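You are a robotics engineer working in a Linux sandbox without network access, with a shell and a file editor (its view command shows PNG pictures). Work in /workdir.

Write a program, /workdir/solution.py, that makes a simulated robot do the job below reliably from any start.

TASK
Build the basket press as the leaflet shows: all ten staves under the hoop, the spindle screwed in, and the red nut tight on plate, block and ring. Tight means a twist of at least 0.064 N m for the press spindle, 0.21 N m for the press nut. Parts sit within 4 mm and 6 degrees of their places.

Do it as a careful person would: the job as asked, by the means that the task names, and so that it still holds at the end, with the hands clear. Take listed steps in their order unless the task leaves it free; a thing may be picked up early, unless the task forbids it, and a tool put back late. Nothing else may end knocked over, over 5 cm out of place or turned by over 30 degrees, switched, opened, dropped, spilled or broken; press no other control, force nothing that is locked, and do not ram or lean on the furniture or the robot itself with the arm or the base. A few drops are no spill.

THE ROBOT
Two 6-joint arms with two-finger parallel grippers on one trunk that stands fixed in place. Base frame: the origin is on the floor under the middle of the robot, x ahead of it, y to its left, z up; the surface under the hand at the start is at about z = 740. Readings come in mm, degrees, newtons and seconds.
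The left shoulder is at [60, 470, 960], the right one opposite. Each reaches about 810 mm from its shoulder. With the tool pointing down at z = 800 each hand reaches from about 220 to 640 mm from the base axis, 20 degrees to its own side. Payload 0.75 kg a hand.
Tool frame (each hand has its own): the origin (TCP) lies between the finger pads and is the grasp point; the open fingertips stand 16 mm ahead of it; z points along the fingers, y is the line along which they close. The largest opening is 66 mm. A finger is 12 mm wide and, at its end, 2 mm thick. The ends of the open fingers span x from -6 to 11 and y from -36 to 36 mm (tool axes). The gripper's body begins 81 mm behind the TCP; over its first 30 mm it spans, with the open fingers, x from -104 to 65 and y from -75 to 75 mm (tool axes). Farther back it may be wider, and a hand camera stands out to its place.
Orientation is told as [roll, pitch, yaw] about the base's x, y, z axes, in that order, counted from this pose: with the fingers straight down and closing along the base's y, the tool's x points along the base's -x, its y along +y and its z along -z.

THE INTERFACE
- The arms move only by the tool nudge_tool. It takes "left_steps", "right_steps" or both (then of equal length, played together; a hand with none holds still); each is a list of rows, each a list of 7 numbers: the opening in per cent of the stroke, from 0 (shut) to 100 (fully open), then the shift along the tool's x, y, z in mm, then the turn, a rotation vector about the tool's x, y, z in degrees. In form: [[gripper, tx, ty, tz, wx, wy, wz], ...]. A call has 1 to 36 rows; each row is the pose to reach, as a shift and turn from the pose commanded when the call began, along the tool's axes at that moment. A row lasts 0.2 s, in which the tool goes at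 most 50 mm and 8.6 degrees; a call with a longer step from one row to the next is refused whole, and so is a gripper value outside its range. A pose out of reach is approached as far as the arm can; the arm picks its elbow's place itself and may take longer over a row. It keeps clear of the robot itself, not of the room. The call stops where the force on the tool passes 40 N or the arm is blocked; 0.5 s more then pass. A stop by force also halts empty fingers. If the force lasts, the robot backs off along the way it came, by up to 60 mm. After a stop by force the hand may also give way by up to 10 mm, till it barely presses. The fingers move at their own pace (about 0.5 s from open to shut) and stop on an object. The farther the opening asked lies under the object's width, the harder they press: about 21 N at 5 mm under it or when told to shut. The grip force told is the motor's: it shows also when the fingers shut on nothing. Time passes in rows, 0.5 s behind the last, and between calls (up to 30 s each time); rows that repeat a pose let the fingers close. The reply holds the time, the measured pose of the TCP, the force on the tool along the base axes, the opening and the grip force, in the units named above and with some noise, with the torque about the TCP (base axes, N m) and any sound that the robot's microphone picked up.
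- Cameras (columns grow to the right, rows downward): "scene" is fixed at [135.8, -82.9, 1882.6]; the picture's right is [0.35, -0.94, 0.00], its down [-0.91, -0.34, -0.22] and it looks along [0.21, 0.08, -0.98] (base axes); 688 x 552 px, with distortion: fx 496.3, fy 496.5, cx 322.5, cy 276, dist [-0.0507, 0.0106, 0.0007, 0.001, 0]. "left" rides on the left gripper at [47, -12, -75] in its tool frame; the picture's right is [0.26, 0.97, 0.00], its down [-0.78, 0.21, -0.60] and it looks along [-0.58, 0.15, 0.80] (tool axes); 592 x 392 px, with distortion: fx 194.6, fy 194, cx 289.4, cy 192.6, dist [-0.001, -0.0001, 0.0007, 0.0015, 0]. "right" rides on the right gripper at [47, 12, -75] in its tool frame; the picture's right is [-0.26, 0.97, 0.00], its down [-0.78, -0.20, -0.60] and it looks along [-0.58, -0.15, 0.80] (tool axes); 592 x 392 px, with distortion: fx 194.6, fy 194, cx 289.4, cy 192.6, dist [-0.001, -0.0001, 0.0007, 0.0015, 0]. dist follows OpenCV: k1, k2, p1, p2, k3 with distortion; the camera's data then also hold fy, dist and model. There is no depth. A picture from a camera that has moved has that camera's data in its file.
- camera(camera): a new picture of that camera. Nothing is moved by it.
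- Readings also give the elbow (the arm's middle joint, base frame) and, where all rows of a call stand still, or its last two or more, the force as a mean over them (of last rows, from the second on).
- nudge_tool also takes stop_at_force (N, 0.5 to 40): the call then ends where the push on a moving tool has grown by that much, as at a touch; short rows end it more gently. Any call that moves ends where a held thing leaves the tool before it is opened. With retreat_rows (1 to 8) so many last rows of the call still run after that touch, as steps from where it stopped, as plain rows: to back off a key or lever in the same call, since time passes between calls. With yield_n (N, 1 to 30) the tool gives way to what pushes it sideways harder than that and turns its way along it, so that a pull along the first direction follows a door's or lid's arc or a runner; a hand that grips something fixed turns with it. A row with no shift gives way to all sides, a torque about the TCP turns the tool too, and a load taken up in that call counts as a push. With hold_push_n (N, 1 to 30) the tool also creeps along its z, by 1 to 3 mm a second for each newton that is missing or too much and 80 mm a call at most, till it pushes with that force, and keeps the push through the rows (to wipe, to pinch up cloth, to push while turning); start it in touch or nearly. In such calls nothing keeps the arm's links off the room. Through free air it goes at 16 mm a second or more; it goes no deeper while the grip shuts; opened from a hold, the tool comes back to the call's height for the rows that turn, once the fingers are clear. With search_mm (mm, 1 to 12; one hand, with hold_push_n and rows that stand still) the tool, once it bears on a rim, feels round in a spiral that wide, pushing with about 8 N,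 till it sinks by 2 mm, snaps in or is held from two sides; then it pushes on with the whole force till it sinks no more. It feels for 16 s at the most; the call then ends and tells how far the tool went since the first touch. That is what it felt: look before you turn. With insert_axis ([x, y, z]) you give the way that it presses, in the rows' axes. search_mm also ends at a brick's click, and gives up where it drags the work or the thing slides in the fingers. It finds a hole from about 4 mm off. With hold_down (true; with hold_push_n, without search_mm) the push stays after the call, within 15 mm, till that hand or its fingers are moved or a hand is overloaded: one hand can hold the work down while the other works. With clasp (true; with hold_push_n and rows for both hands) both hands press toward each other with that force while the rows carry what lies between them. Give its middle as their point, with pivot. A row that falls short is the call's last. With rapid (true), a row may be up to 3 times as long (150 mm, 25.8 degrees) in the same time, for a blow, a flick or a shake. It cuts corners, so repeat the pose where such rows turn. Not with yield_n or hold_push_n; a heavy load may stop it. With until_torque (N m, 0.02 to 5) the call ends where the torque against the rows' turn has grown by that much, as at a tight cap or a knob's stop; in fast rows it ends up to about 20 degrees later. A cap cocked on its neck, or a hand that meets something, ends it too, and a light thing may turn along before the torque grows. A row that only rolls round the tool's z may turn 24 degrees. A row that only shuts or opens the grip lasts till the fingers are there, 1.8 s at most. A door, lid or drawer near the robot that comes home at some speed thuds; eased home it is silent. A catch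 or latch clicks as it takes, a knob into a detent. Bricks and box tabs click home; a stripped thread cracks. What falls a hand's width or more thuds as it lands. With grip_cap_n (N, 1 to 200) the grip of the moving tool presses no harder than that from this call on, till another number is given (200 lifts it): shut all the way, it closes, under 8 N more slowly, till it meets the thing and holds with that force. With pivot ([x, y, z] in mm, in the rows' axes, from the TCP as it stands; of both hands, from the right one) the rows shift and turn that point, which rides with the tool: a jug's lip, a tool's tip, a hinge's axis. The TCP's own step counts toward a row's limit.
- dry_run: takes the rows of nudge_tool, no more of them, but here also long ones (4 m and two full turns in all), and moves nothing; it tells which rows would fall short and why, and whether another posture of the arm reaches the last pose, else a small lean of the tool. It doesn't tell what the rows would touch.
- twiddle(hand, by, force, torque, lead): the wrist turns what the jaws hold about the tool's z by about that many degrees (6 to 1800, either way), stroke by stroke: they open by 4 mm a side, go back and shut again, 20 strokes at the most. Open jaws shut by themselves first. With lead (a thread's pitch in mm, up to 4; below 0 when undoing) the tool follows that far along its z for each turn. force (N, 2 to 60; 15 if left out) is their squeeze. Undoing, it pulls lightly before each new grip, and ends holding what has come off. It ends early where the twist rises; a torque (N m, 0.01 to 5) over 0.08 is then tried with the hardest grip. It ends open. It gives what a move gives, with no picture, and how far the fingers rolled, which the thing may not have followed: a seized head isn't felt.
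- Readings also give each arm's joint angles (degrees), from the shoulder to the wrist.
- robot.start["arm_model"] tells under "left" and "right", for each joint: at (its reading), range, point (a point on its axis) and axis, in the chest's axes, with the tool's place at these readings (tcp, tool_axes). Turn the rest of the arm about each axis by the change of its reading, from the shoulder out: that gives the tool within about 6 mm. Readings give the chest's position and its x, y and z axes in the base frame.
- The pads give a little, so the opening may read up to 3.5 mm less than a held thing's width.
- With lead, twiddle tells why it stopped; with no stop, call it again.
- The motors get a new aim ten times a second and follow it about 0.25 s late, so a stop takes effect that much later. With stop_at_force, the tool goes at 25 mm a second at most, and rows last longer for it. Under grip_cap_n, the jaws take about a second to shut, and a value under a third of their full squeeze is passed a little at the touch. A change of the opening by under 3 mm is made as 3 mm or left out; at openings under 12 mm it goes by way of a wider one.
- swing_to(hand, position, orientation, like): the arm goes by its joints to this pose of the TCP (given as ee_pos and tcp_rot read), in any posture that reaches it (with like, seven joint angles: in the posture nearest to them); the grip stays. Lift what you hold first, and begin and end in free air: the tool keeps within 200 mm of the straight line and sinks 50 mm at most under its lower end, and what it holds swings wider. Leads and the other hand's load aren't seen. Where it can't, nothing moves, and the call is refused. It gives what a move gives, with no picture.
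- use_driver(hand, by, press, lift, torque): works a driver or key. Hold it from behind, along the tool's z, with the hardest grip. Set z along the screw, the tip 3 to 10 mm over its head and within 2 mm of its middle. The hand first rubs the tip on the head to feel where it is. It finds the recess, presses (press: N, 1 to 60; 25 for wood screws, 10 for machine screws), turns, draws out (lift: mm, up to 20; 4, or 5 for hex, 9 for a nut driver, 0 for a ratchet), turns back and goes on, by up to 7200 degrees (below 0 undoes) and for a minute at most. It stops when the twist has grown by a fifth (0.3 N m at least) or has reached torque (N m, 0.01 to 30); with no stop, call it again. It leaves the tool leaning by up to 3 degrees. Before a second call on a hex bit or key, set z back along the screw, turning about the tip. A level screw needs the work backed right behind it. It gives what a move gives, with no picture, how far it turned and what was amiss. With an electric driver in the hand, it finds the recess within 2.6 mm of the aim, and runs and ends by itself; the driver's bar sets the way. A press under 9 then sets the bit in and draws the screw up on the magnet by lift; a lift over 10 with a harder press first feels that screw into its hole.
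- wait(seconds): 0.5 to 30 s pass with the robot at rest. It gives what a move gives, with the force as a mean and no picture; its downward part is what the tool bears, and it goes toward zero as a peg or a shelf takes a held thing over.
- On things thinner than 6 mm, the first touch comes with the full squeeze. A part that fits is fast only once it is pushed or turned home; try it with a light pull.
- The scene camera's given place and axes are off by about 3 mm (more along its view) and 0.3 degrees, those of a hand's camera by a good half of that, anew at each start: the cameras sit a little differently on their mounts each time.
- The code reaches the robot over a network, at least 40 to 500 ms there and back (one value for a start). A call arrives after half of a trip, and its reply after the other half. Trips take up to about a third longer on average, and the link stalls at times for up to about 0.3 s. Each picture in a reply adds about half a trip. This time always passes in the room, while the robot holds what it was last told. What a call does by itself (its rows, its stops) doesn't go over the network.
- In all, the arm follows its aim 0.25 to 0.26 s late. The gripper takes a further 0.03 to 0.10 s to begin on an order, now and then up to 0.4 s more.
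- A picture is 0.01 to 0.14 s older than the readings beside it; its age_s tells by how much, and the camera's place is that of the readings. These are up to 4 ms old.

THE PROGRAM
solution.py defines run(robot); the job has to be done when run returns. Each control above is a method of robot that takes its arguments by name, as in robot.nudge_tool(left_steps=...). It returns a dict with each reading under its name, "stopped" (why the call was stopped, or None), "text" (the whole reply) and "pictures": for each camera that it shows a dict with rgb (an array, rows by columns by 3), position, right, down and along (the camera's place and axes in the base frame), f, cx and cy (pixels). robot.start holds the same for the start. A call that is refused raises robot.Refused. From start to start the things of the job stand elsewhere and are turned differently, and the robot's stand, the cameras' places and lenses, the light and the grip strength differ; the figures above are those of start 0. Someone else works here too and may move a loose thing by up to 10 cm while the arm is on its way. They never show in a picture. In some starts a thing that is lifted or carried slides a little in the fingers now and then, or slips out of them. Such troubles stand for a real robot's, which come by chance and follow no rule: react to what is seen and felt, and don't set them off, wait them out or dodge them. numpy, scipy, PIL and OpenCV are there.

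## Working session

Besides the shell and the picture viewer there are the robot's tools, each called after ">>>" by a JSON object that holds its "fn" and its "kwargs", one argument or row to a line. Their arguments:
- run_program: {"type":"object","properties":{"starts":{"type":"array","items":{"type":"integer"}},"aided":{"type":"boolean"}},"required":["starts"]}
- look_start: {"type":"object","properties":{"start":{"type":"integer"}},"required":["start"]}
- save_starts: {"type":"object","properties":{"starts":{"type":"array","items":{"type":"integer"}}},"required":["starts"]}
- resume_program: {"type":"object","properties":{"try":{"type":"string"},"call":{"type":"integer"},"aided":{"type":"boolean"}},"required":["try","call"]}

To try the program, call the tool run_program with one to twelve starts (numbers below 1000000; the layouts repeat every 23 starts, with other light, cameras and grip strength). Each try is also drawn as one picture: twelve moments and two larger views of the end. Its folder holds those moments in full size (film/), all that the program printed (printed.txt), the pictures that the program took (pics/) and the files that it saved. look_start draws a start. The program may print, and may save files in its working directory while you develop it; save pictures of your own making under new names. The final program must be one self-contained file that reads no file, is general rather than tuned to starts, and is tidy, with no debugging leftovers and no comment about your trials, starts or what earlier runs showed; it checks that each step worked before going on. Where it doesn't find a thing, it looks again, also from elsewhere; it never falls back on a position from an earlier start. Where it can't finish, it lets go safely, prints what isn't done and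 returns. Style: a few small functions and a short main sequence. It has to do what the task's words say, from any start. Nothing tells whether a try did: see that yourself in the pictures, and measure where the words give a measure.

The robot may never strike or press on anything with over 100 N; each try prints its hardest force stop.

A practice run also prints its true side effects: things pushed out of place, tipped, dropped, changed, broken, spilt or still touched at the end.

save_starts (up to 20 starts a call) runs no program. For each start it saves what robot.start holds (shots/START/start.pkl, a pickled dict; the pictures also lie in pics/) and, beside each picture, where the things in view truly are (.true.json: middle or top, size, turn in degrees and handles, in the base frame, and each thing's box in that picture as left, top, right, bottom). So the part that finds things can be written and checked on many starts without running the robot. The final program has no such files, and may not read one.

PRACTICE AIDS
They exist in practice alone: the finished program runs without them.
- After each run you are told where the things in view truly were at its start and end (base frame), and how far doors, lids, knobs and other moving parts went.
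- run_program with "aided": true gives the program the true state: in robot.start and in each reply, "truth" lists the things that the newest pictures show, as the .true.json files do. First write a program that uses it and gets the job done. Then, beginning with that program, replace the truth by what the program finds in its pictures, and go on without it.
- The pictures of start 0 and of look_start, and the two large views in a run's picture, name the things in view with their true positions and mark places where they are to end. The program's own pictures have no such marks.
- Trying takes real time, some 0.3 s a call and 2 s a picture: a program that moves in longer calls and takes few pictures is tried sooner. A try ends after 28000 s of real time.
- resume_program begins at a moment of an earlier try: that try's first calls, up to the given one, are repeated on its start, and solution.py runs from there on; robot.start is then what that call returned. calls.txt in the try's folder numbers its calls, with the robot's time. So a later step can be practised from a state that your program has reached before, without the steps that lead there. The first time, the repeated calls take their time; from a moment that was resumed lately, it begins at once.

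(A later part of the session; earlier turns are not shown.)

View /workdir/view/m0.png

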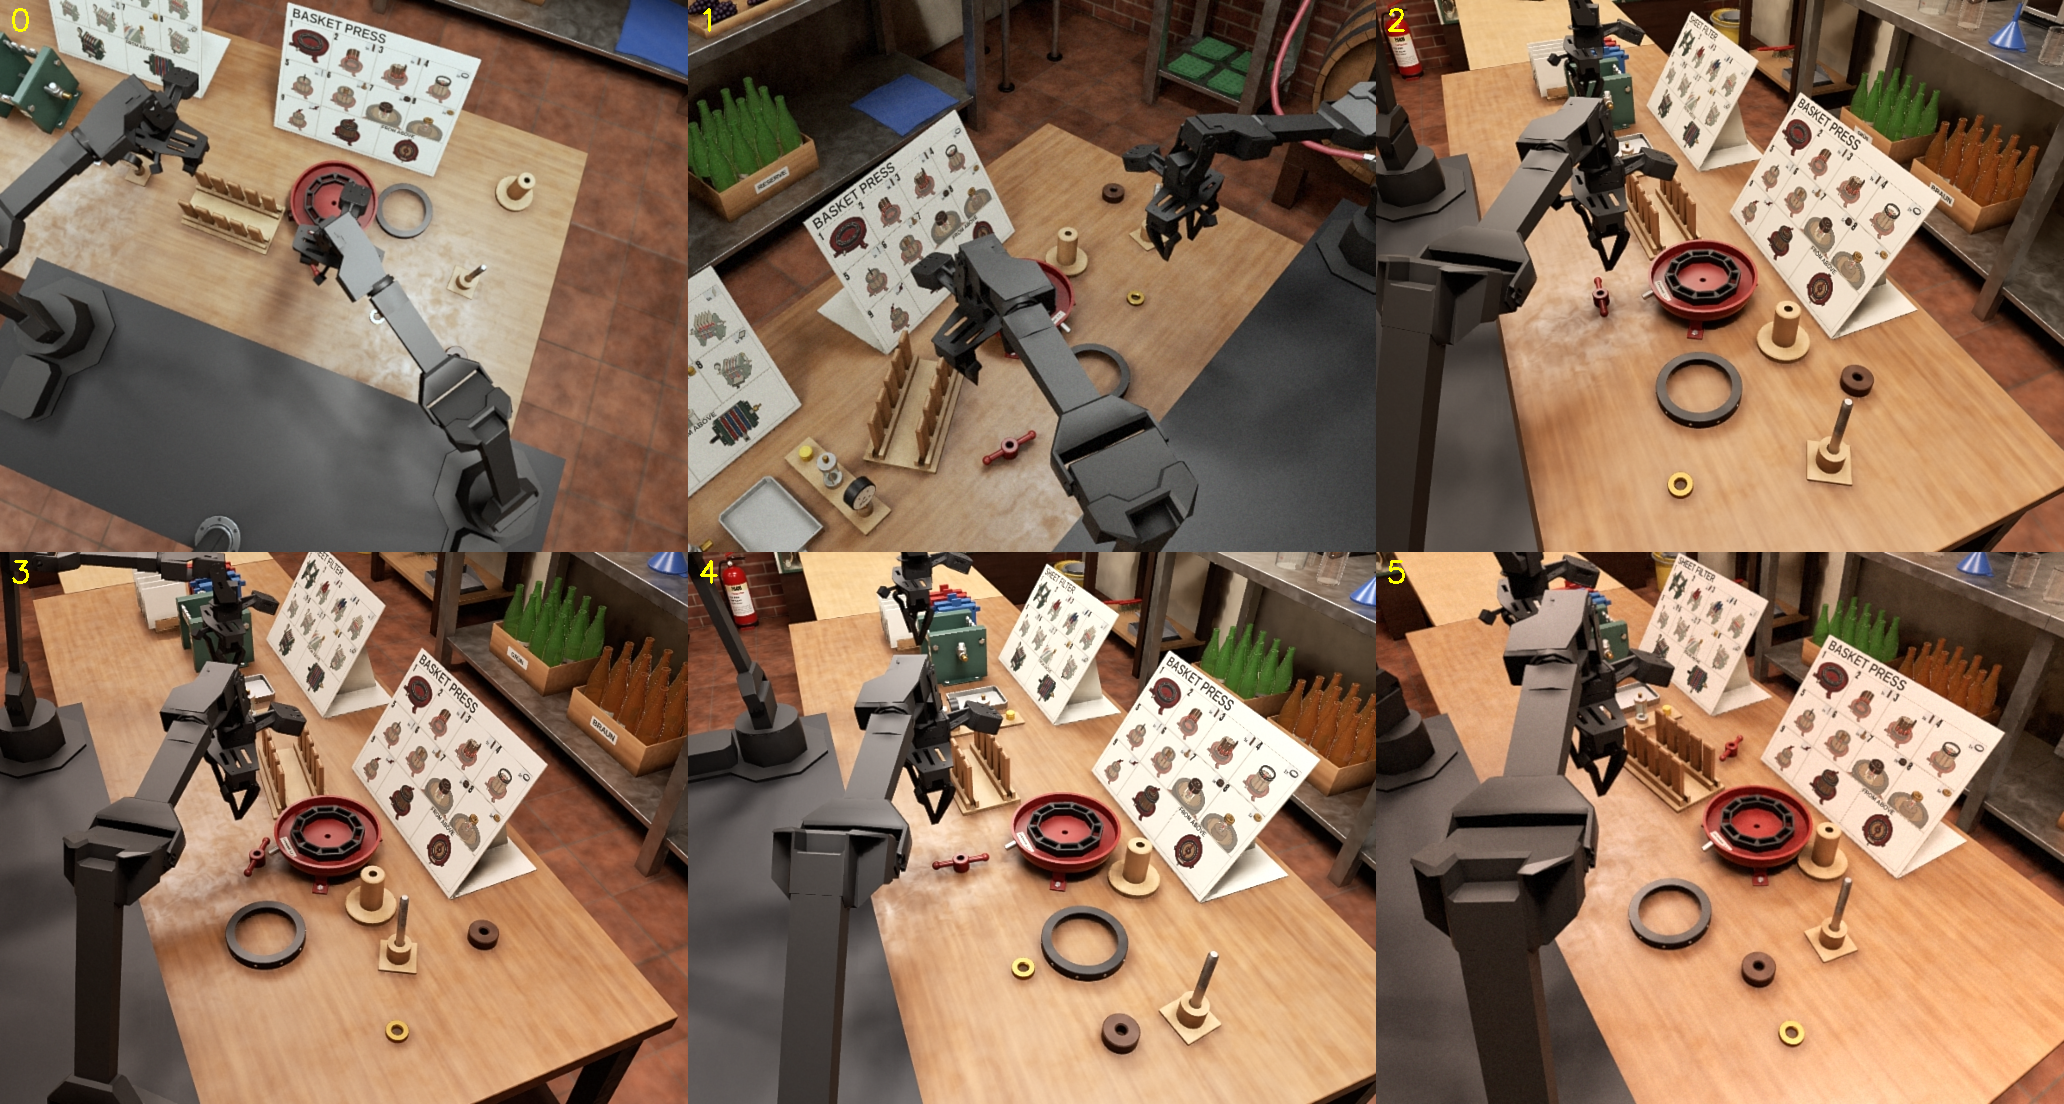

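View /workdir/view/m1.png

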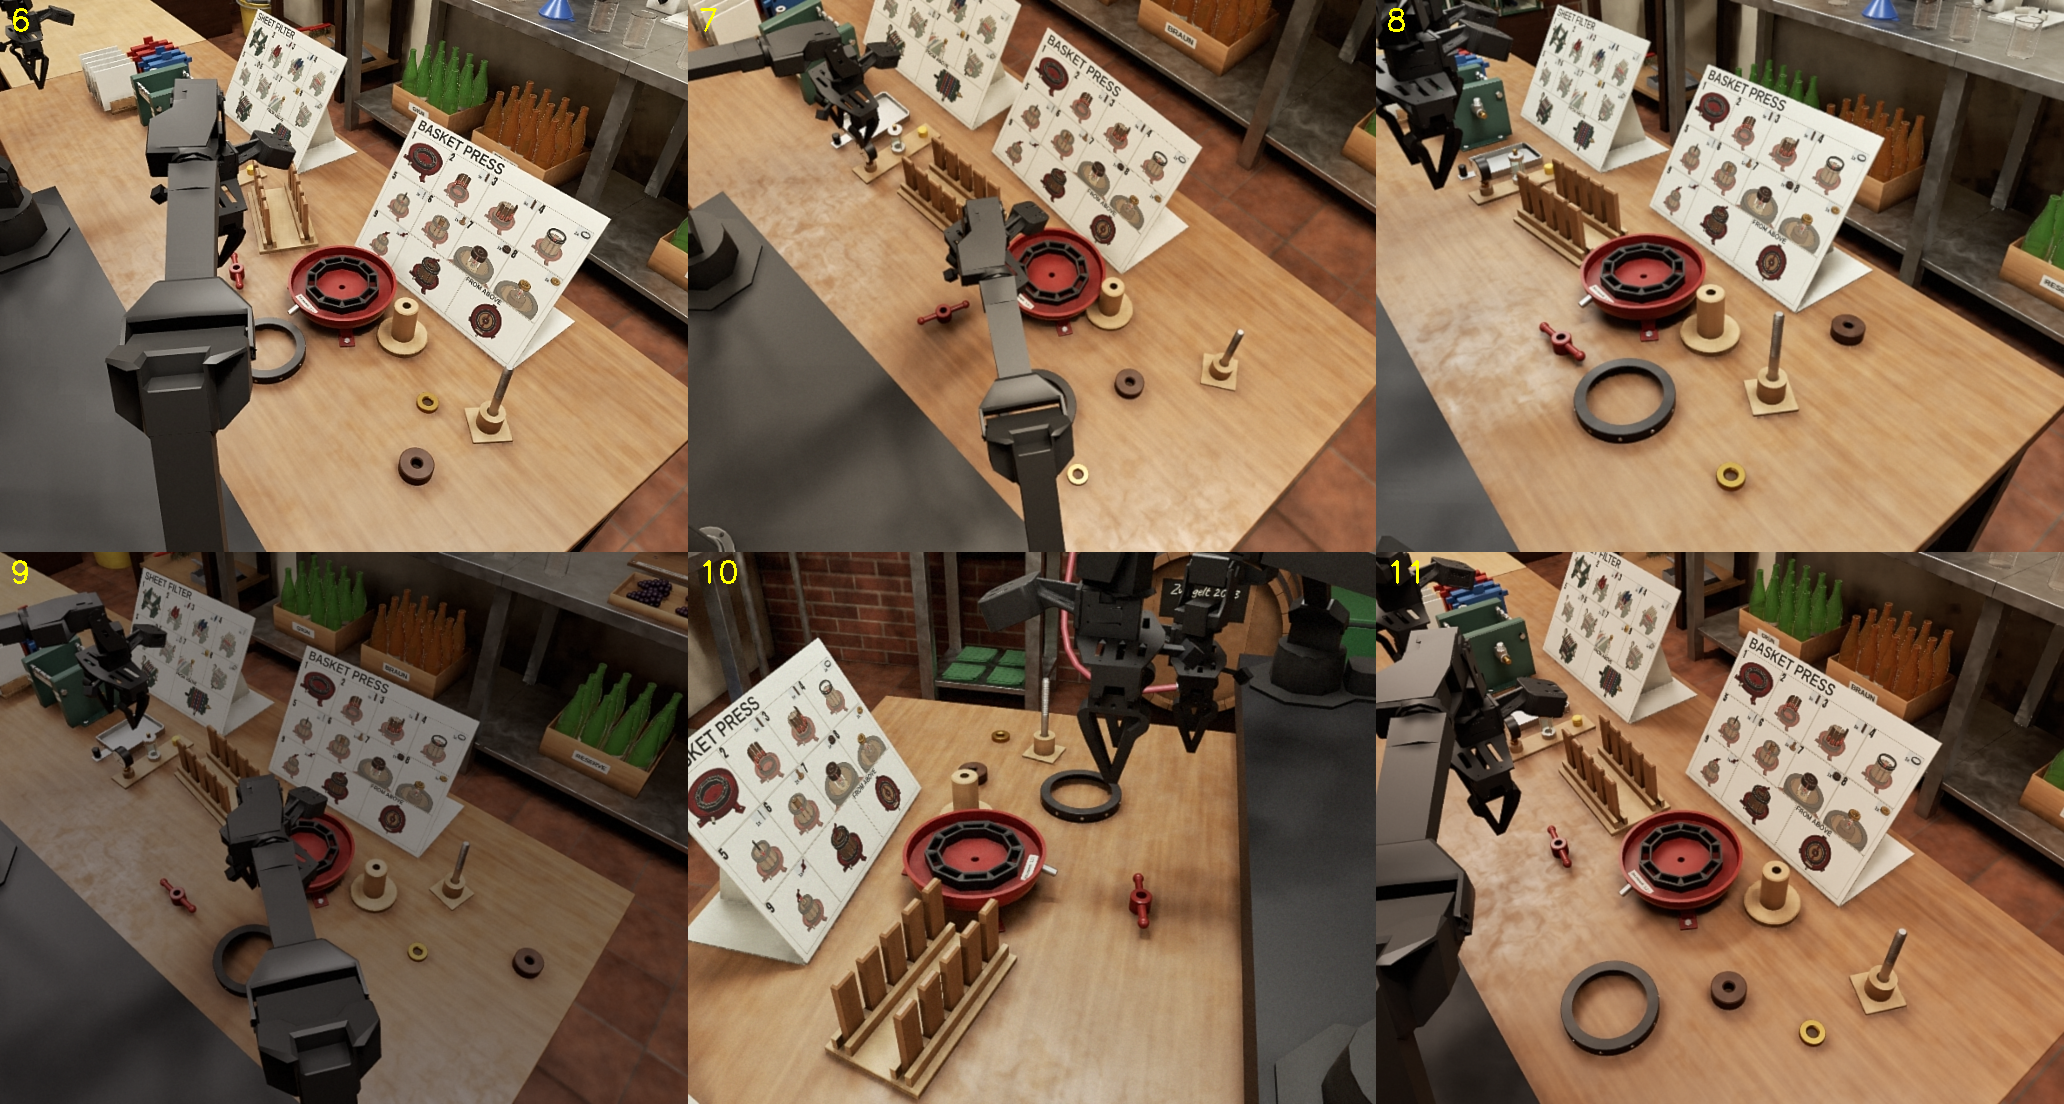

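View /workdir/view/m2.png

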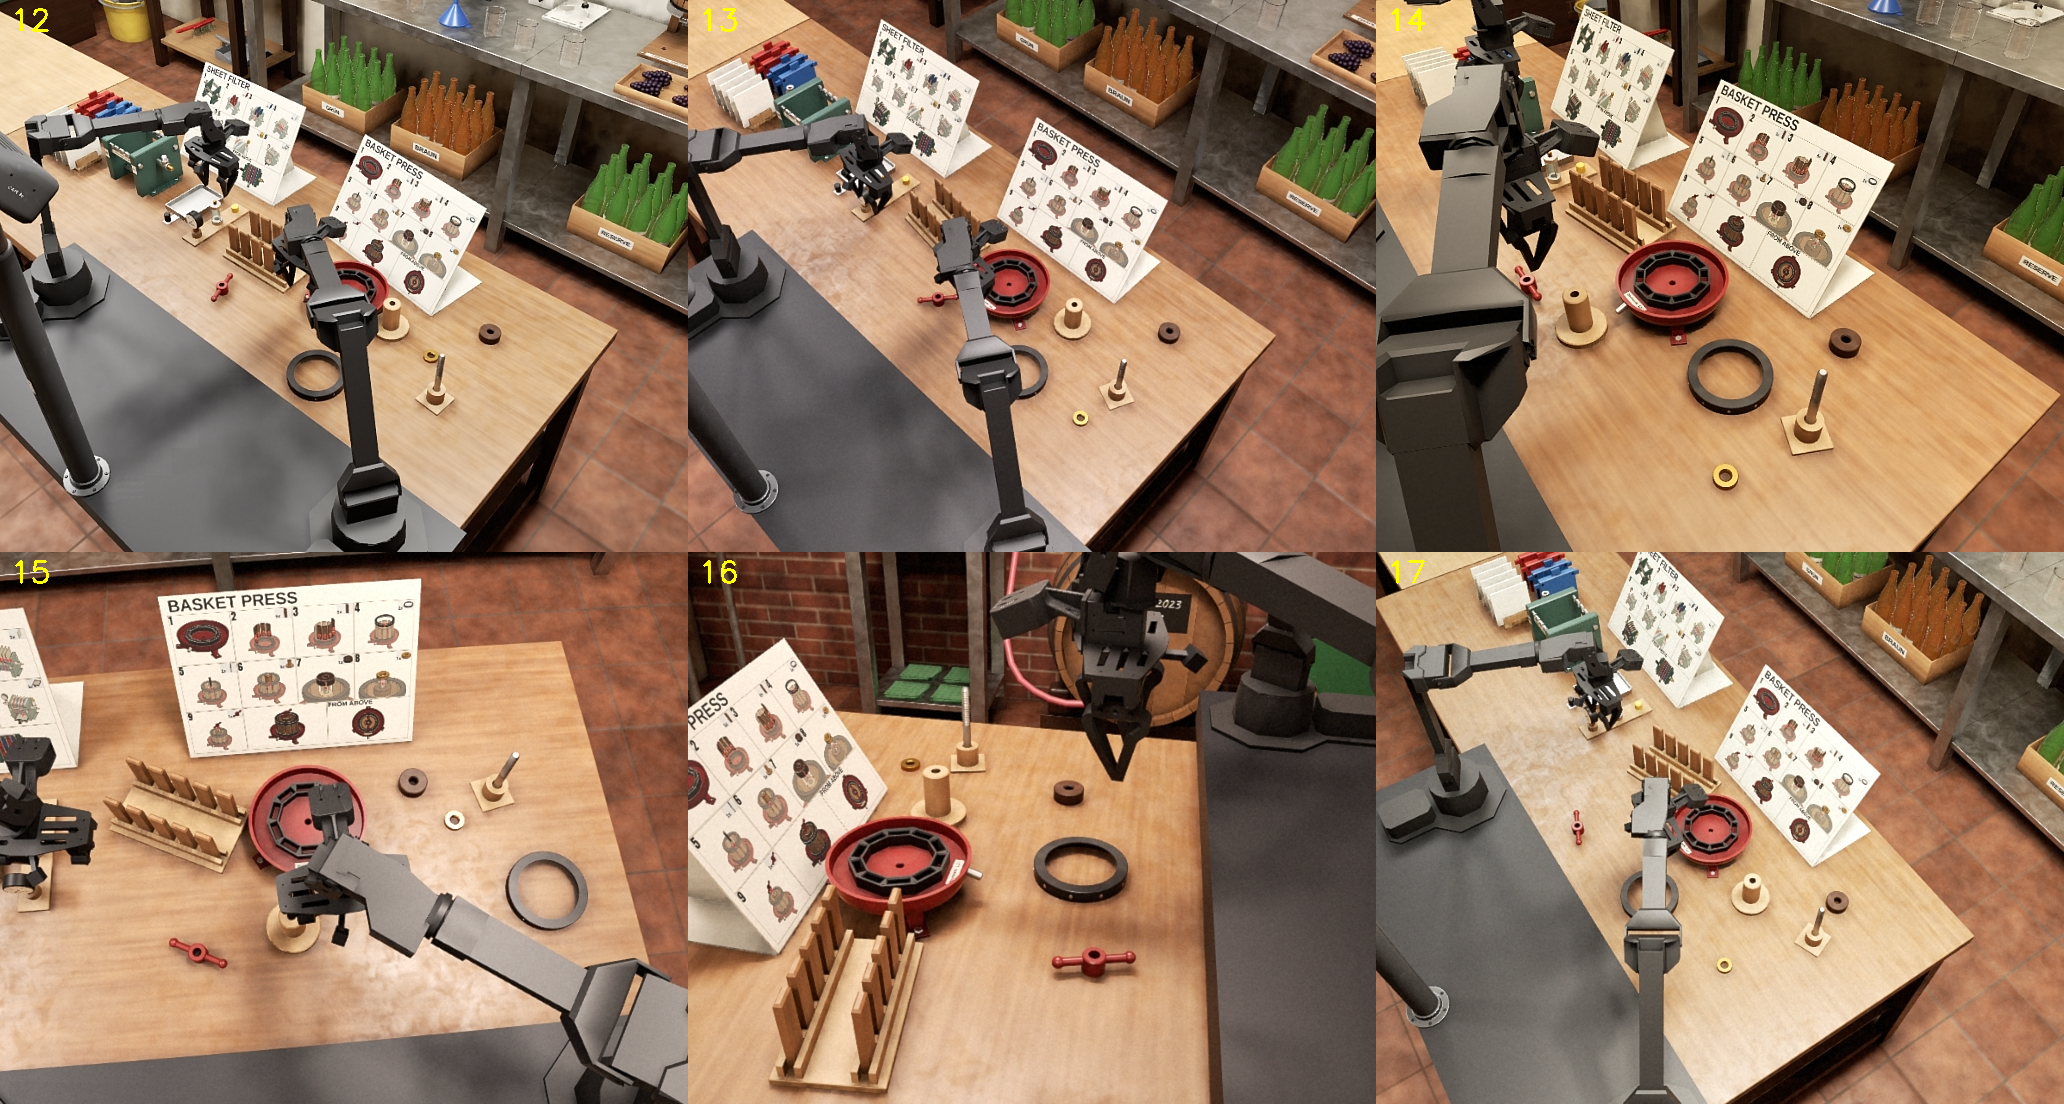

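View /workdir/view/m3.png

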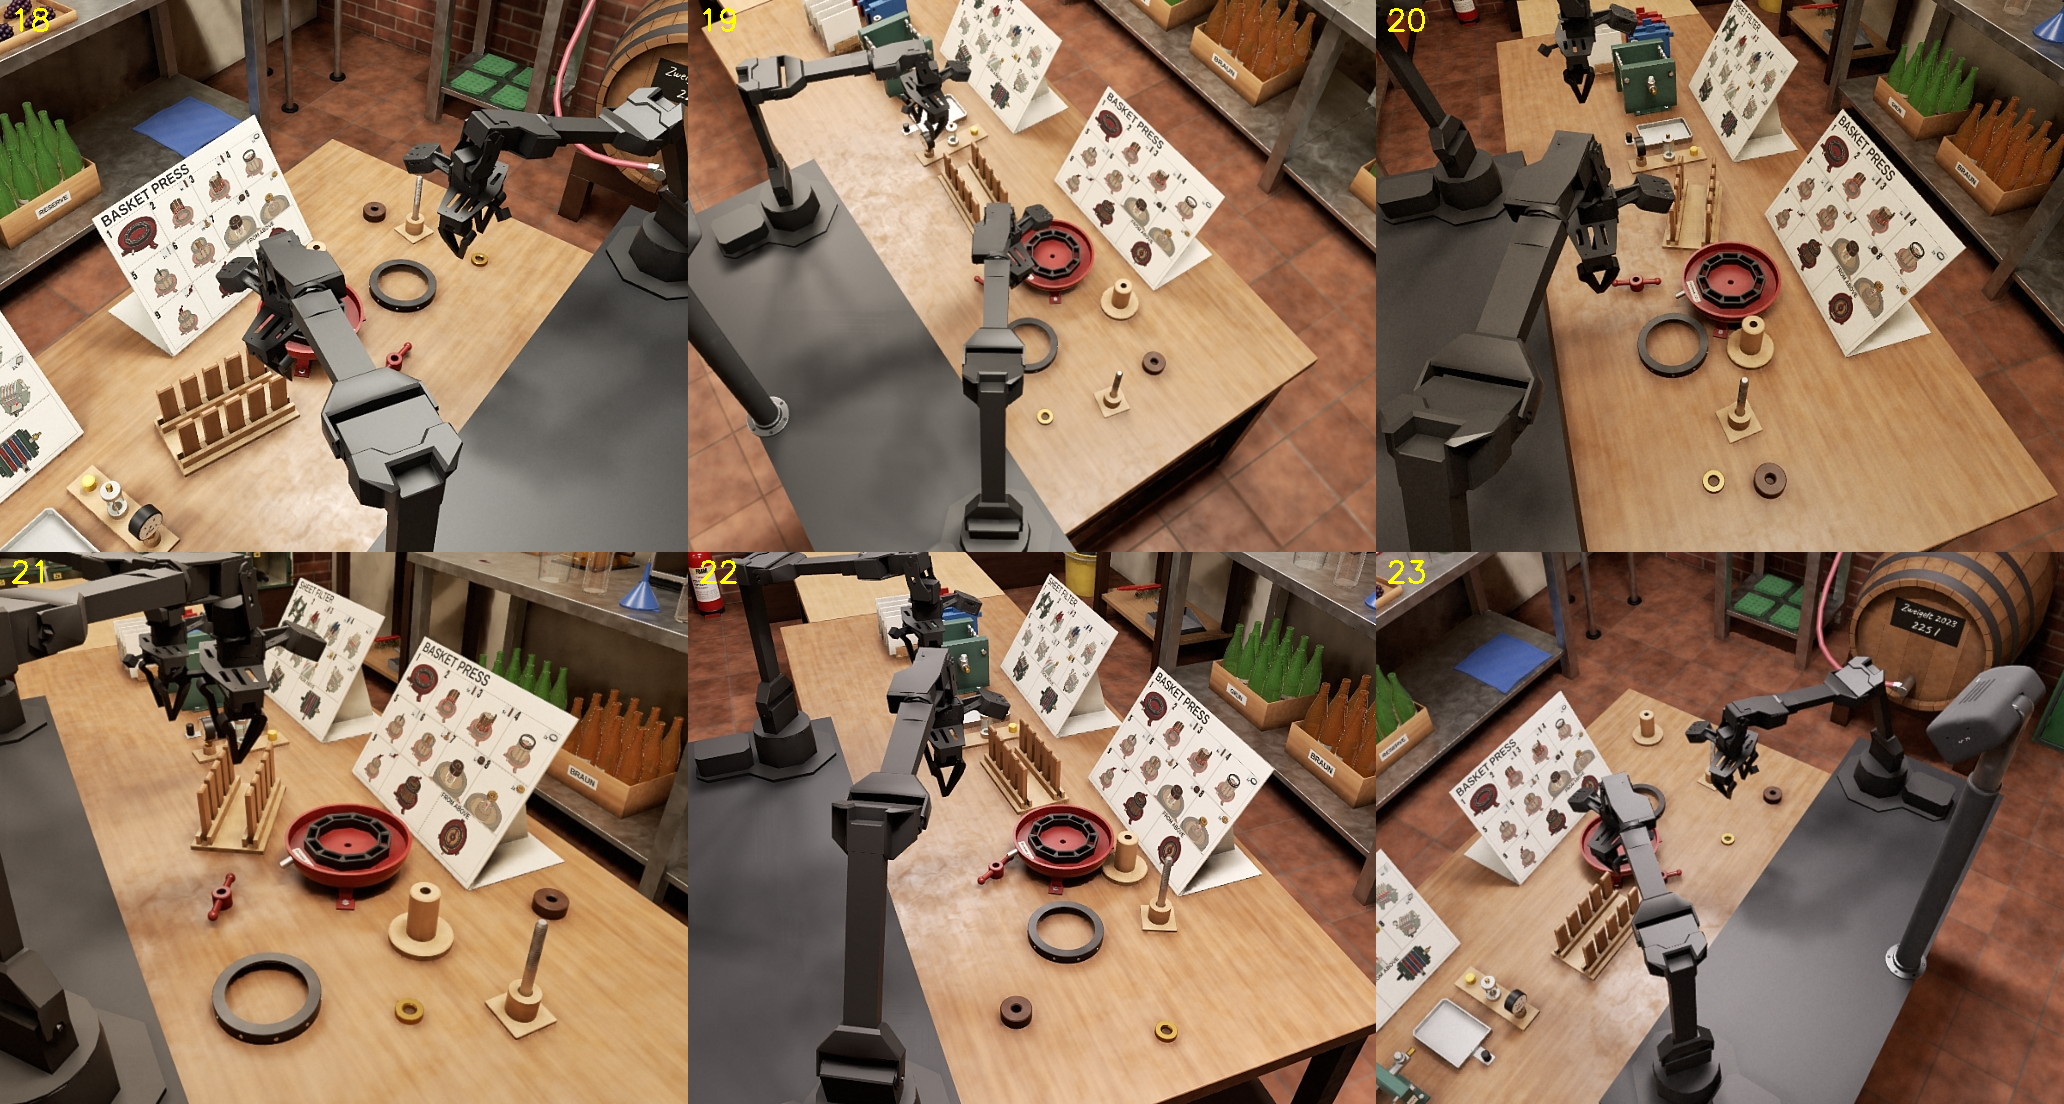

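```bash
cd /workdir; cat > dev/tab.py <<'E'
import json,numpy as np
for s in range(24):
    T={};st={}
    for c in ['scene','left','right']:
        for t in json.load(open(f'shots/{s}/pics/000_{c}.true.json'))['things']:
            if t['name']=='oak stave': st[tuple(t['centre'])]=t
            else: T[t['name']]=t
    P=np.array(list(st))
    print(s,'rack',len(P),P.mean(0)[:2].round(),list(st.values())[0]['yaw'],' '.join(f"{k.split()[-1]}({v['centre'][0]:.0f},{v['centre'][1]:.0f})" for k,v in sorted(T.items())), 'nutyaw',T.get('press nut',{}).get('yaw'))
    extra=set(k for v in list(T.values())+list(st.values()) for k in v)-{'name','centre','size','yaw','tilt','foot_top_z','box'}
    if extra: print(extra)
E
python3 dev/tab.py; python3 -c "
from PIL import Image
im=Image.open('shots/15/pics/000_scene.png').crop((150,20,430,220)).resize((1400,1000),Image.LANCZOS); im.save('view/a.png')"
```

```text
0 rack 10 [443. 256.] -91.0 hoop(598,-126) nut(407,50) plate(739,-366) spindle(482,-315) block(306,-347) ring(333,-151) nutyaw 139.0
1 rack 10 [538. 333.] -60.0 hoop(346,71) nut(361,287) plate(565,-136) spindle(474,-316) block(615,-381) ring(394,-144) nutyaw 163.0
2 rack 10 [546. 284.] -89.0 hoop(454,-169) nut(361,90) plate(629,-130) spindle(580,-358) block(697,-254) ring(368,-310) nutyaw 173.0
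3 rack 10 [556. 261.] -98.0 hoop(366,-120) nut(410,58) plate(562,-127) spindle(558,-245) block(711,-264) ring(491,-375) nutyaw 139.0
4 rack 10 [453. 358.] -88.0 hoop(481,-135) nut(347,102) plate(627,-36) spindle(567,-308) block(459,-299) ring(373,-147) nutyaw -96.0
5 rack 10 [553. 251.] -82.0 hoop(370,-87) nut(714,250) plate(667,-125) spindle(567,-266) block(433,-253) ring(415,-359) nutyaw -60.0
6 rack 10 [584. 326.] -112.0 hoop(363,8) nut(412,213) plate(583,-101) spindle(579,-318) block(434,-311) ring(526,-234) nutyaw -21.0
7 rack 10 [536. 320.] -88.0 hoop(348,-131) nut(347,124) plate(587,-79) spindle(640,-307) block(498,-213) ring(314,-265) nutyaw -109.0
8 rack 10 [545. 186.] -83.0 hoop(394,-242) nut(376,-96) plate(569,-210) spindle(558,-356) block(738,-337) ring(430,-423) nutyaw 8.0
9 rack 10 [584. 323.] -100.0 hoop(317,-43) nut(318,161) plate(577,-118) spindle(682,-234) block(632,-424) ring(525,-259) nutyaw -3.0
10 rack 10 [538. 364.] -104.0 hoop(433,-112) nut(308,137) plate(603,-6) spindle(525,-250) block(630,-131) ring(620,-286) nutyaw -170.0
11 rack 10 [566. 194.] -92.0 hoop(320,-204) nut(406,108) plate(625,-204) spindle(642,-415) block(468,-286) ring(520,-404) nutyaw -10.0
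12 rack 10 [526. 245.] -89.0 hoop(320,-114) nut(368,256) plate(552,-146) spindle(447,-354) block(688,-343) ring(541,-275) nutyaw 110.0
13 rack 10 [572. 302.] -97.0 hoop(396,-144) nut(402,143) plate(587,-142) spindle(514,-343) block(730,-329) ring(409,-326) nutyaw -129.0
14 rack 10 [591. 299.] -80.0 hoop(514,-168) nut(342,221) plate(374,71) spindle(540,-315) block(712,-236) ring(399,-296) nutyaw 178.0
15 rack 10 [582. 164.] -116.0 hoop(395,-466) nut(338,134) plate(372,-26) spindle(589,-408) block(617,-263) ring(539,-328) nutyaw -27.0
16 rack 10 [580. 215.] -84.0 hoop(349,-101) nut(311,94) plate(594,-206) spindle(590,-391) block(392,-308) ring(691,-361) nutyaw -74.0
17 rack 10 [570. 302.] -71.0 hoop(332,24) nut(276,287) plate(533,-107) spindle(593,-274) block(697,-230) ring(385,-218) nutyaw 157.0
18 rack 10 [532. 285.] -109.0 hoop(471,-174) nut(369,7) plate(628,-88) spindle(549,-338) block(651,-329) ring(386,-343) nutyaw 180.0
19 rack 10 [500. 321.] -96.0 hoop(369,-122) nut(377,52) plate(617,-148) spindle(449,-339) block(583,-320) ring(302,-289) nutyaw 19.0
20 rack 10 [544. 336.] -112.0 hoop(396,-4) nut(362,165) plate(536,-55) spindle(464,-188) block(474,-302) ring(388,-274) nutyaw -104.0
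21 rack 10 [442.  54.] -124.0 hoop(318,-372) nut(329,-166) plate(555,-364) spindle(592,-533) block(764,-398) ring(468,-471) nutyaw -36.0
22 rack 10 [564. 312.] -86.0 hoop(466,-164) nut(401,31) plate(645,-46) spindle(644,-189) block(320,-302) ring(533,-416) nutyaw -59.0
23 rack 10 [443. 256.] -91.0 hoop(598,-126) nut(407,50) plate(739,-366) spindle(482,-315) block(306,-347) ring(333,-151) nutyaw 139.0
```

View /workdir/view/a.png

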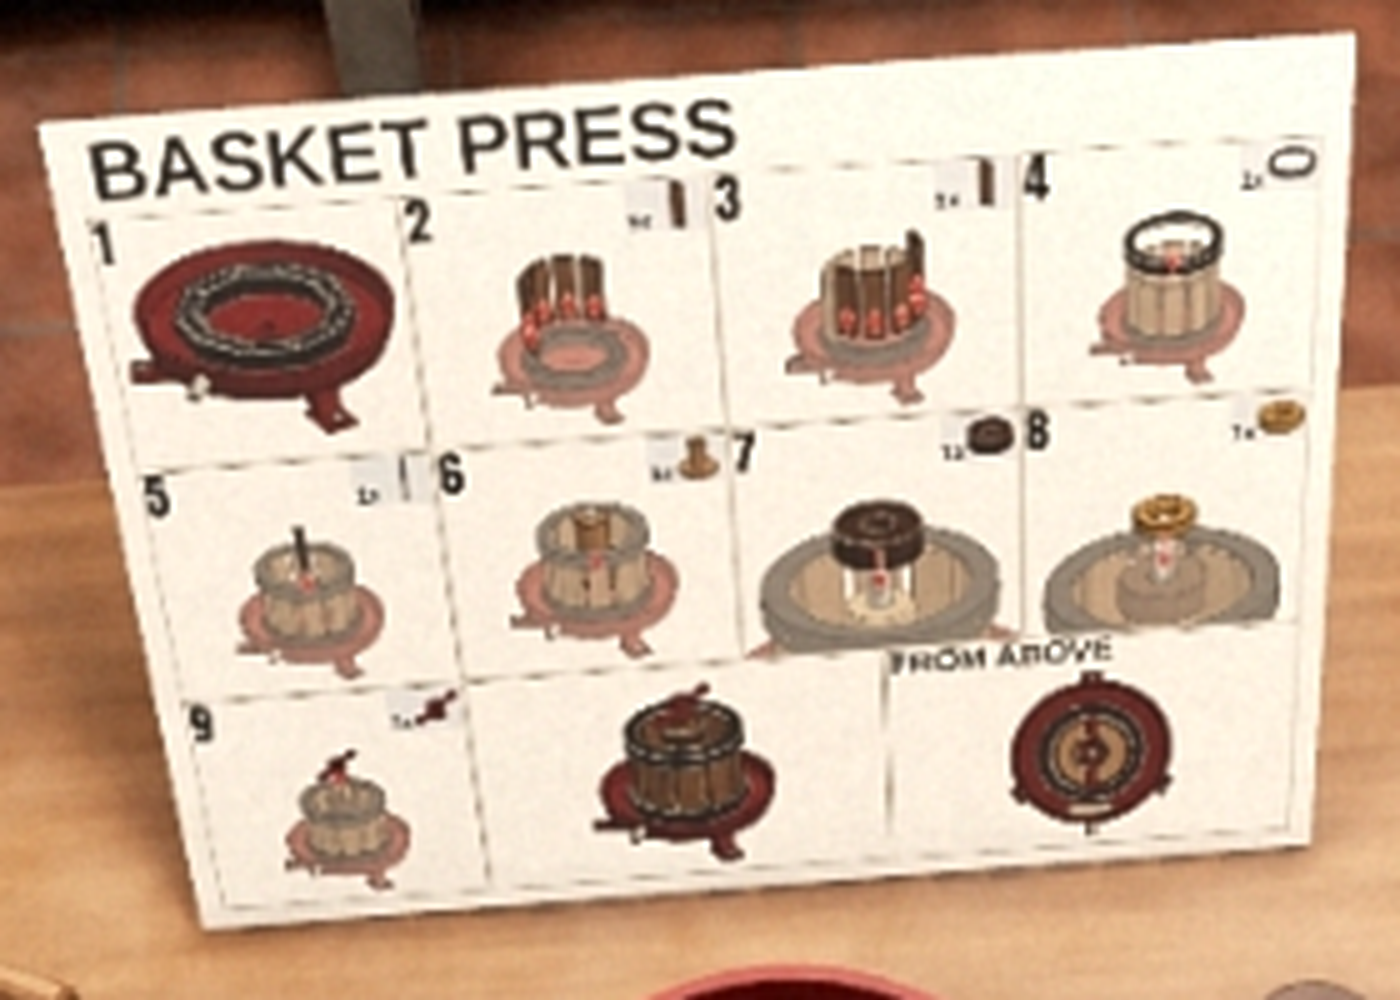

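```bash
cd /workdir; cat > solution.py <<'E'
import numpy as np, pickle, os, sys, time
from scipy.spatial.transform import Rotation as Rot
D=np.diag([-1.,1,-1])
def rpy(r): return Rot.from_euler('xyz',r,degrees=True).as_matrix()@D
def run(robot):
    print(os.getcwd(), os.listdir('.'), sys.version, os.path.exists('/workdir/dev'), os.cpu_count())
    print([a for a in dir(robot) if not a.startswith('_')])
    log=[]; st={'r':robot.start}
    def move(h,p,R,g=100,**k):
        r=st['r']; p0=np.array(r[h+'_ee_pos']); R0=rpy(r[h+'_tcp_rot'])
        d=R0.T@(np.array(p)-p0); w=Rot.from_matrix(R0.T@R).as_rotvec(degrees=True)
        n=int(max(1,np.ceil(np.linalg.norm(d)/30),np.ceil(np.linalg.norm(w)/8)))
        rows=[[g,*(d*i/n),*(w*i/n)] for i in range(1,n+1)]
        t=time.time()
        r=robot.nudge_tool(**{h+'_steps':[[float(x) for x in a] for a in rows]},**k); st['r']=r
        print('move',h,p,n,'->',r[h+'_ee_pos'],r[h+'_tcp_rot'],r['time'],r['stopped'],list(r.get('pictures',{})),round(time.time()-t,2))
        log.append(('move',r))
        return r
    def cam(c):
        t=time.time(); r=robot.camera(camera=c); log.append(('cam',r)); print('cam',list(r),round(time.time()-t,2)); return r
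    r=move('right',[470,30,950],rpy([0,0,0])); print(r['text']); print(r.keys()); print(r.get('truth'))
    r=cam('right'); print(r['text'])
    cam('scene')
    move('right',[620,0,950],rpy([0,0,0])); cam('right')
    move('right',[600,40,880],rpy([0,20,0])); cam('right')
    move('right',[560,40,850],rpy([0,0,0])); cam('right')
    move('right',[560,-130,850],rpy([0,0,0])); cam('right')
    move('left',[440,256,900],rpy([0,0,0])); cam('left')
    cam('scene')
    pickle.dump(log,open('log.pkl','wb'))
E
```

```text
(no output)
```

>>> {"fn": "run_program", "kwargs": {
  "starts": [0],
  "aided": true
}}

```text
start 0: the program ran to its end; ended at 12 s after 14 calls; force stops 0; side effects: none; picture: runs/004_start0/film.png
truly, at the start (base frame, mm): oak stave middle [404.0, 340.0, 800.0], turned -91.0 degrees; oak stave middle [404.0, 298.0, 800.0], turned -91.0 degrees; oak stave middle [403.0, 256.0, 800.0], turned -91.0 degrees; oak stave middle [403.0, 214.0, 800.0], turned -91.0 degrees; oak stave middle [402.0, 172.0, 800.0], turned -91.0 degrees; oak stave middle [484.0, 340.0, 800.0], turned -91.0 degrees; oak stave middle [484.0, 298.0, 800.0], turned -91.0 degrees; oak stave middle [483.0, 256.0, 800.0], turned -91.0 degrees; oak stave middle [483.0, 214.0, 800.0], turned -91.0 degrees; oak stave middle [482.0, 172.0, 800.0], turned -91.0 degrees; basket hoop middle [598.0, -126.0, 749.0], turned -75.0 degrees; press plate middle [739.0, -366.0, 784.0], turned -80.0 degrees; pressure block middle [306.0, -347.0, 751.0], turned -99.0 degrees; thrust ring middle [333.0, -151.0, 745.0], turned -152.0 degrees; press spindle middle [482.0, -315.0, 819.0], turned -93.0 degrees; press nut middle [407.0, 50.0, 753.0], turned 139.0 degrees
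truly, at the end (base frame, mm): oak stave middle [404.0, 340.0, 800.0], turned -91.0 degrees; oak stave middle [404.0, 298.0, 800.0], turned -91.0 degrees; oak stave middle [403.0, 256.0, 800.0], turned -91.0 degrees; oak stave middle [403.0, 214.0, 800.0], turned -91.0 degrees; oak stave middle [402.0, 172.0, 800.0], turned -91.0 degrees; oak stave middle [484.0, 340.0, 800.0], turned -91.0 degrees; oak stave middle [484.0, 298.0, 800.0], turned -91.0 degrees; oak stave middle [483.0, 256.0, 800.0], turned -91.0 degrees; oak stave middle [483.0, 214.0, 800.0], turned -91.0 degrees; oak stave middle [482.0, 172.0, 800.0], turned -91.0 degrees; basket hoop middle [598.0, -126.0, 749.0], turned -75.0 degrees; press plate middle [739.0, -366.0, 784.0], turned -80.0 degrees; pressure block middle [306.0, -347.0, 751.0], turned -99.0 degrees; thrust ring middle [333.0, -151.0, 745.0], turned -152.0 degrees; press spindle middle [482.0, -315.0, 819.0], turned -93.0 degrees; press nut middle [407.0, 50.0, 753.0], turned 139.0 degrees
top_z': [750.0, 850.0]}, {'name': 'oak stave', 'centre': [484.0, 340.0, 800.0], 'size': [28.0, 10.0, 100.0], 'yaw': -91.0, 'tilt': 0, 'foot_top_z': [750.0, 850.0]}, {'name': 'oak stave', 'centre': [484.0, 298.0, 800.0], 'size': [28.0, 10.0, 100.0], 'yaw': -91.0, 'tilt': 0, 'foot_top_z': [750.0, 850.0]}, {'name': 'oak stave', 'centre': [483.0, 256.0, 800.0], 'size': [28.0, 10.0, 100.0], 'yaw': -91.0, 'tilt': 0, 'foot_top_z': [750.0, 850.0]}, {'name': 'oak stave', 'centre': [483.0, 214.0, 800.0], 'size': [28.0, 10.0, 100.0], 'yaw': -91.0, 'tilt': 0, 'foot_top_z': [750.0, 850.0]}, {'name': 'oak stave', 'centre': [482.0, 172.0, 800.0], 'size': [28.0, 10.0, 100.0], 'yaw': -91.0, 'tilt': 0, 'foot_top_z': [750.0, 850.0]}, {'name': 'basket hoop', 'centre':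 [598.0, -126.0, 749.0], 'size': [138.0, 138.0, 19.0], 'yaw': -75.0, 'tilt': 0, 'foot_top_z': [740.0, 759.0]}, {'name': 'press plate', 'centre': [739.0, -366.0, 784.0], 'size': [92.0, 92.0, 88.0], 'yaw': -80.0, 'tilt': 0, 'foot_top_z': [740.0, 828.0]}, {'name': 'pressure block', 'centre': [306.0, -347.0, 751.0], 'size': [52.0, 52.0, 22.0], 'yaw': -99.0, 'tilt': 0, 'foot_top_z': [740.0, 762.0]}, {'name': 'thrust ring', 'centre': [333.0, -151.0, 745.0], 'size': [36.0, 36.0, 10.0], 'yaw': -152.0, 'tilt': 0, 'foot_top_z': [740.0, 750.0]}, {'name': 'press spindle', 'centre': [482.0, -315.0, 819.0], 'size': [14.0, 14.0, 146.0], 'yaw': -93.0, 'tilt': 0, 'foot_top_z': [746.0, 892.0]}, {'name': 'press nut', 'centre': [407.0, 50.0, 753.0], 'size': [30.0, 106.0, 26.0], 'yaw': 139.0, 'tilt': 0, 'foot_top_z': [740.0, 766.0]}]
cam ['stopped', 'text', 'taken', 'truth', 'pictures'] 0.76
taken
cam ['stopped', 'text', 'taken', 'truth', 'pictures'] 0.99
move right [620, 0, 950] 8 -> [388.0, -14.3, 985.9] [-0.1, 0.2, 0.1] 2.8 None [] 0.75
cam ['stopped', 'text', 'taken', 'truth', 'pictures'] 0.77
move right [600, 40, 880] 9 -> [388.7, -14.5, 976.9] [-0.8, 0.7, 0.2] 4.2 None [] 0.71
cam ['stopped', 'text', 'taken', 'truth', 'pictures'] 0.83
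move right [560, 40, 850] 8 -> [391.7, -15.6, 980.6] [-0.3, 0.3, 0.2] 5.6 None [] 0.69
cam ['stopped', 'text', 'taken', 'truth', 'pictures'] 0.74
move right [560, -130, 850] 9 -> [541.2, -117.1, 865.0] [0.3, 0.1, -0.2] 8.6 None [] 1.7
cam ['stopped', 'text', 'taken', 'truth', 'pictures'] 1.01
move left [440, 256, 900] 6 -> [441.1, 255.8, 907.7] [-0.1, -0.5, -0.1] 10.9 None [] 1.39
cam ['stopped', 'text', 'taken', 'truth', 'pictures'] 0.79
cam ['stopped', 'text', 'taken', 'truth', 'pictures'] 1.08
```

```bash
cd /workdir; ls -R runs/004_start0 | head -60; cut -c1-400 runs/004_start0/printed.txt; cat runs/004_start0/calls.txt | cut -c1-300; ls
```

```text
runs/004_start0:
calls.txt
film
film.png
log.pkl
pics
printed.txt
solution.py

runs/004_start0/film:
00_0s.png
01_0s.png
02_2s.png
03_2s.png
04_2s.png
05_9s.png
06_9s.png
07_11s.png
08_11s.png
09_11s.png
10_12s.png
11_12s.png

runs/004_start0/pics:
000_left.json
000_left.png
000_right.json
000_right.png
000_scene.json
000_scene.png
002_right.json
002_right.png
003_scene.json
003_scene.png
005_right.json
005_right.png
007_right.json
007_right.png
009_right.json
009_right.png
012_right.json
012_right.png
014_left.json
014_left.png
015_scene.json
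015_scene.png
/workdir/runs/004_start0 ['.link', 'solution.py', 'printed.txt', 'pics'] 3.13.15 (main, Aug  5 2026, 12:25:43) [GCC 15.3.0] True 2
['Refused', 'start']
move right [470, 30, 950] 5 -> [385.6, -14.4, 987.1] [-0.2, 0.3, 0.0] 1.2 None [] 0.75
time: 1.2
left_ee_pos: [410.3, 292.7, 1068.2]
left_tcp_rot: [0.3, 0.7, -0.1]
left_contact_force: [0.2, -1.0, 0.5]
left_wrist_torque: [0.03, -0.04, 0.02]
left_gripper_width: 66.0
left_finger_force: 0.1
left_joint angles: [26.8, 7.1, 0.0, 79.6, 0.0, 94.2, 26.7]
left_elbow: [146.0, 427.0, 1250.0]
right_ee_pos: [385.6, -14.4, 987.1]
right_tcp_rot: [-0.2, 0.3, 0.0]
right_contact_force: [-1.9, -3.3, -0.9]
right_wrist_torque: [0.09, -0.02, 0.03]
right_gripper_width: 66.0
right_finger_force: 0.1
right_joint angles: [54.4, 54.2, 0.0, 16.4, 0.2, 109.8, 54.4]
right_elbow: [222.2, -244.0, 1087.2]
right hand out of reach, approached as far as the arm can: row 2 (row 2: the arm is stretched; short by 15.0 mm and 0.0 degrees)
right joints allow a turn about the tool's z of: [120.0, -230.0]
chest position: [0.1, 0.1, 960.1]
chest axes: [[1.0, 0.0, 0.0], [0.0, 1.0, 0.0], [0.0, 0.0, 1.0]]
dict_keys(['stopped', 'text', 'time', 'left_ee_pos', 'left_tcp_rot', 'left_contact_force', 'left_wrist_torque', 'left_gripper_width', 'left_finger_force', 'left_joint angles', 'left_elbow', 'right_ee_pos', 'right_tcp_rot', 'right_contact_force', 'right_wrist_torque', 'right_gripper_width', 'right_finger_force', 'right_joint angles', 'right_elbow', 'right hand out of reach, approached as far as the
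[{'name': 'oak stave', 'centre': [404.0, 340.0, 800.0], 'size': [28.0, 10.0, 100.0], 'yaw': -91.0, 'tilt': 0, 'foot_top_z': [750.0, 850.0]}, {'name': 'oak stave', 'centre': [404.0, 298.0, 800.0], 'size': [28.0, 10.0, 100.0], 'yaw': -91.0, 'tilt': 0, 'foot_top_z': [750.0, 850.0]}, {'name': 'oak stave', 'centre': [403.0, 256.0, 800.0], 'size': [28.0, 10.0, 100.0], 'yaw': -91.0, 'tilt': 0, 'foot_top_
cam ['stopped', 'text', 'taken', 'truth', 'pictures'] 0.76
taken
cam ['stopped', 'text', 'taken', 'truth', 'pictures'] 0.99
move right [620, 0, 950] 8 -> [388.0, -14.3, 985.9] [-0.1, 0.2, 0.1] 2.8 None [] 0.75
cam ['stopped', 'text', 'taken', 'truth', 'pictures'] 0.77
move right [600, 40, 880] 9 -> [388.7, -14.5, 976.9] [-0.8, 0.7, 0.2] 4.2 None [] 0.71
cam ['stopped', 'text', 'taken', 'truth', 'pictures'] 0.83
move right [560, 40, 850] 8 -> [391.7, -15.6, 980.6] [-0.3, 0.3, 0.2] 5.6 None [] 0.69
cam ['stopped', 'text', 'taken', 'truth', 'pictures'] 0.74
move right [560, -130, 850] 9 -> [541.2, -117.1, 865.0] [0.3, 0.1, -0.2] 8.6 None [] 1.7
cam ['stopped', 'text', 'taken', 'truth', 'pictures'] 1.01
move left [440, 256, 900] 6 -> [441.1, 255.8, 907.7] [-0.1, -0.5, -0.1] 10.9 None [] 1.39
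cam ['stopped', 'text', 'taken', 'truth', 'pictures'] 0.79
cam ['stopped', 'text', 'taken', 'truth', 'pictures'] 1.08
1 1.2 s nudge_tool
2 1.4 s camera
3 1.8 s camera
4 2.8 s nudge_tool
5 3.1 s camera
6 4.2 s nudge_tool
7 4.5 s camera
8 5.6 s nudge_tool
9 5.8 s camera
10 8.6 s nudge_tool
11 8.8 s camera
12 10.9 s nudge_tool
13 11.1 s camera
14 11.4 s camera
dev
pics
runs
shots
solution.py
start0
view
```

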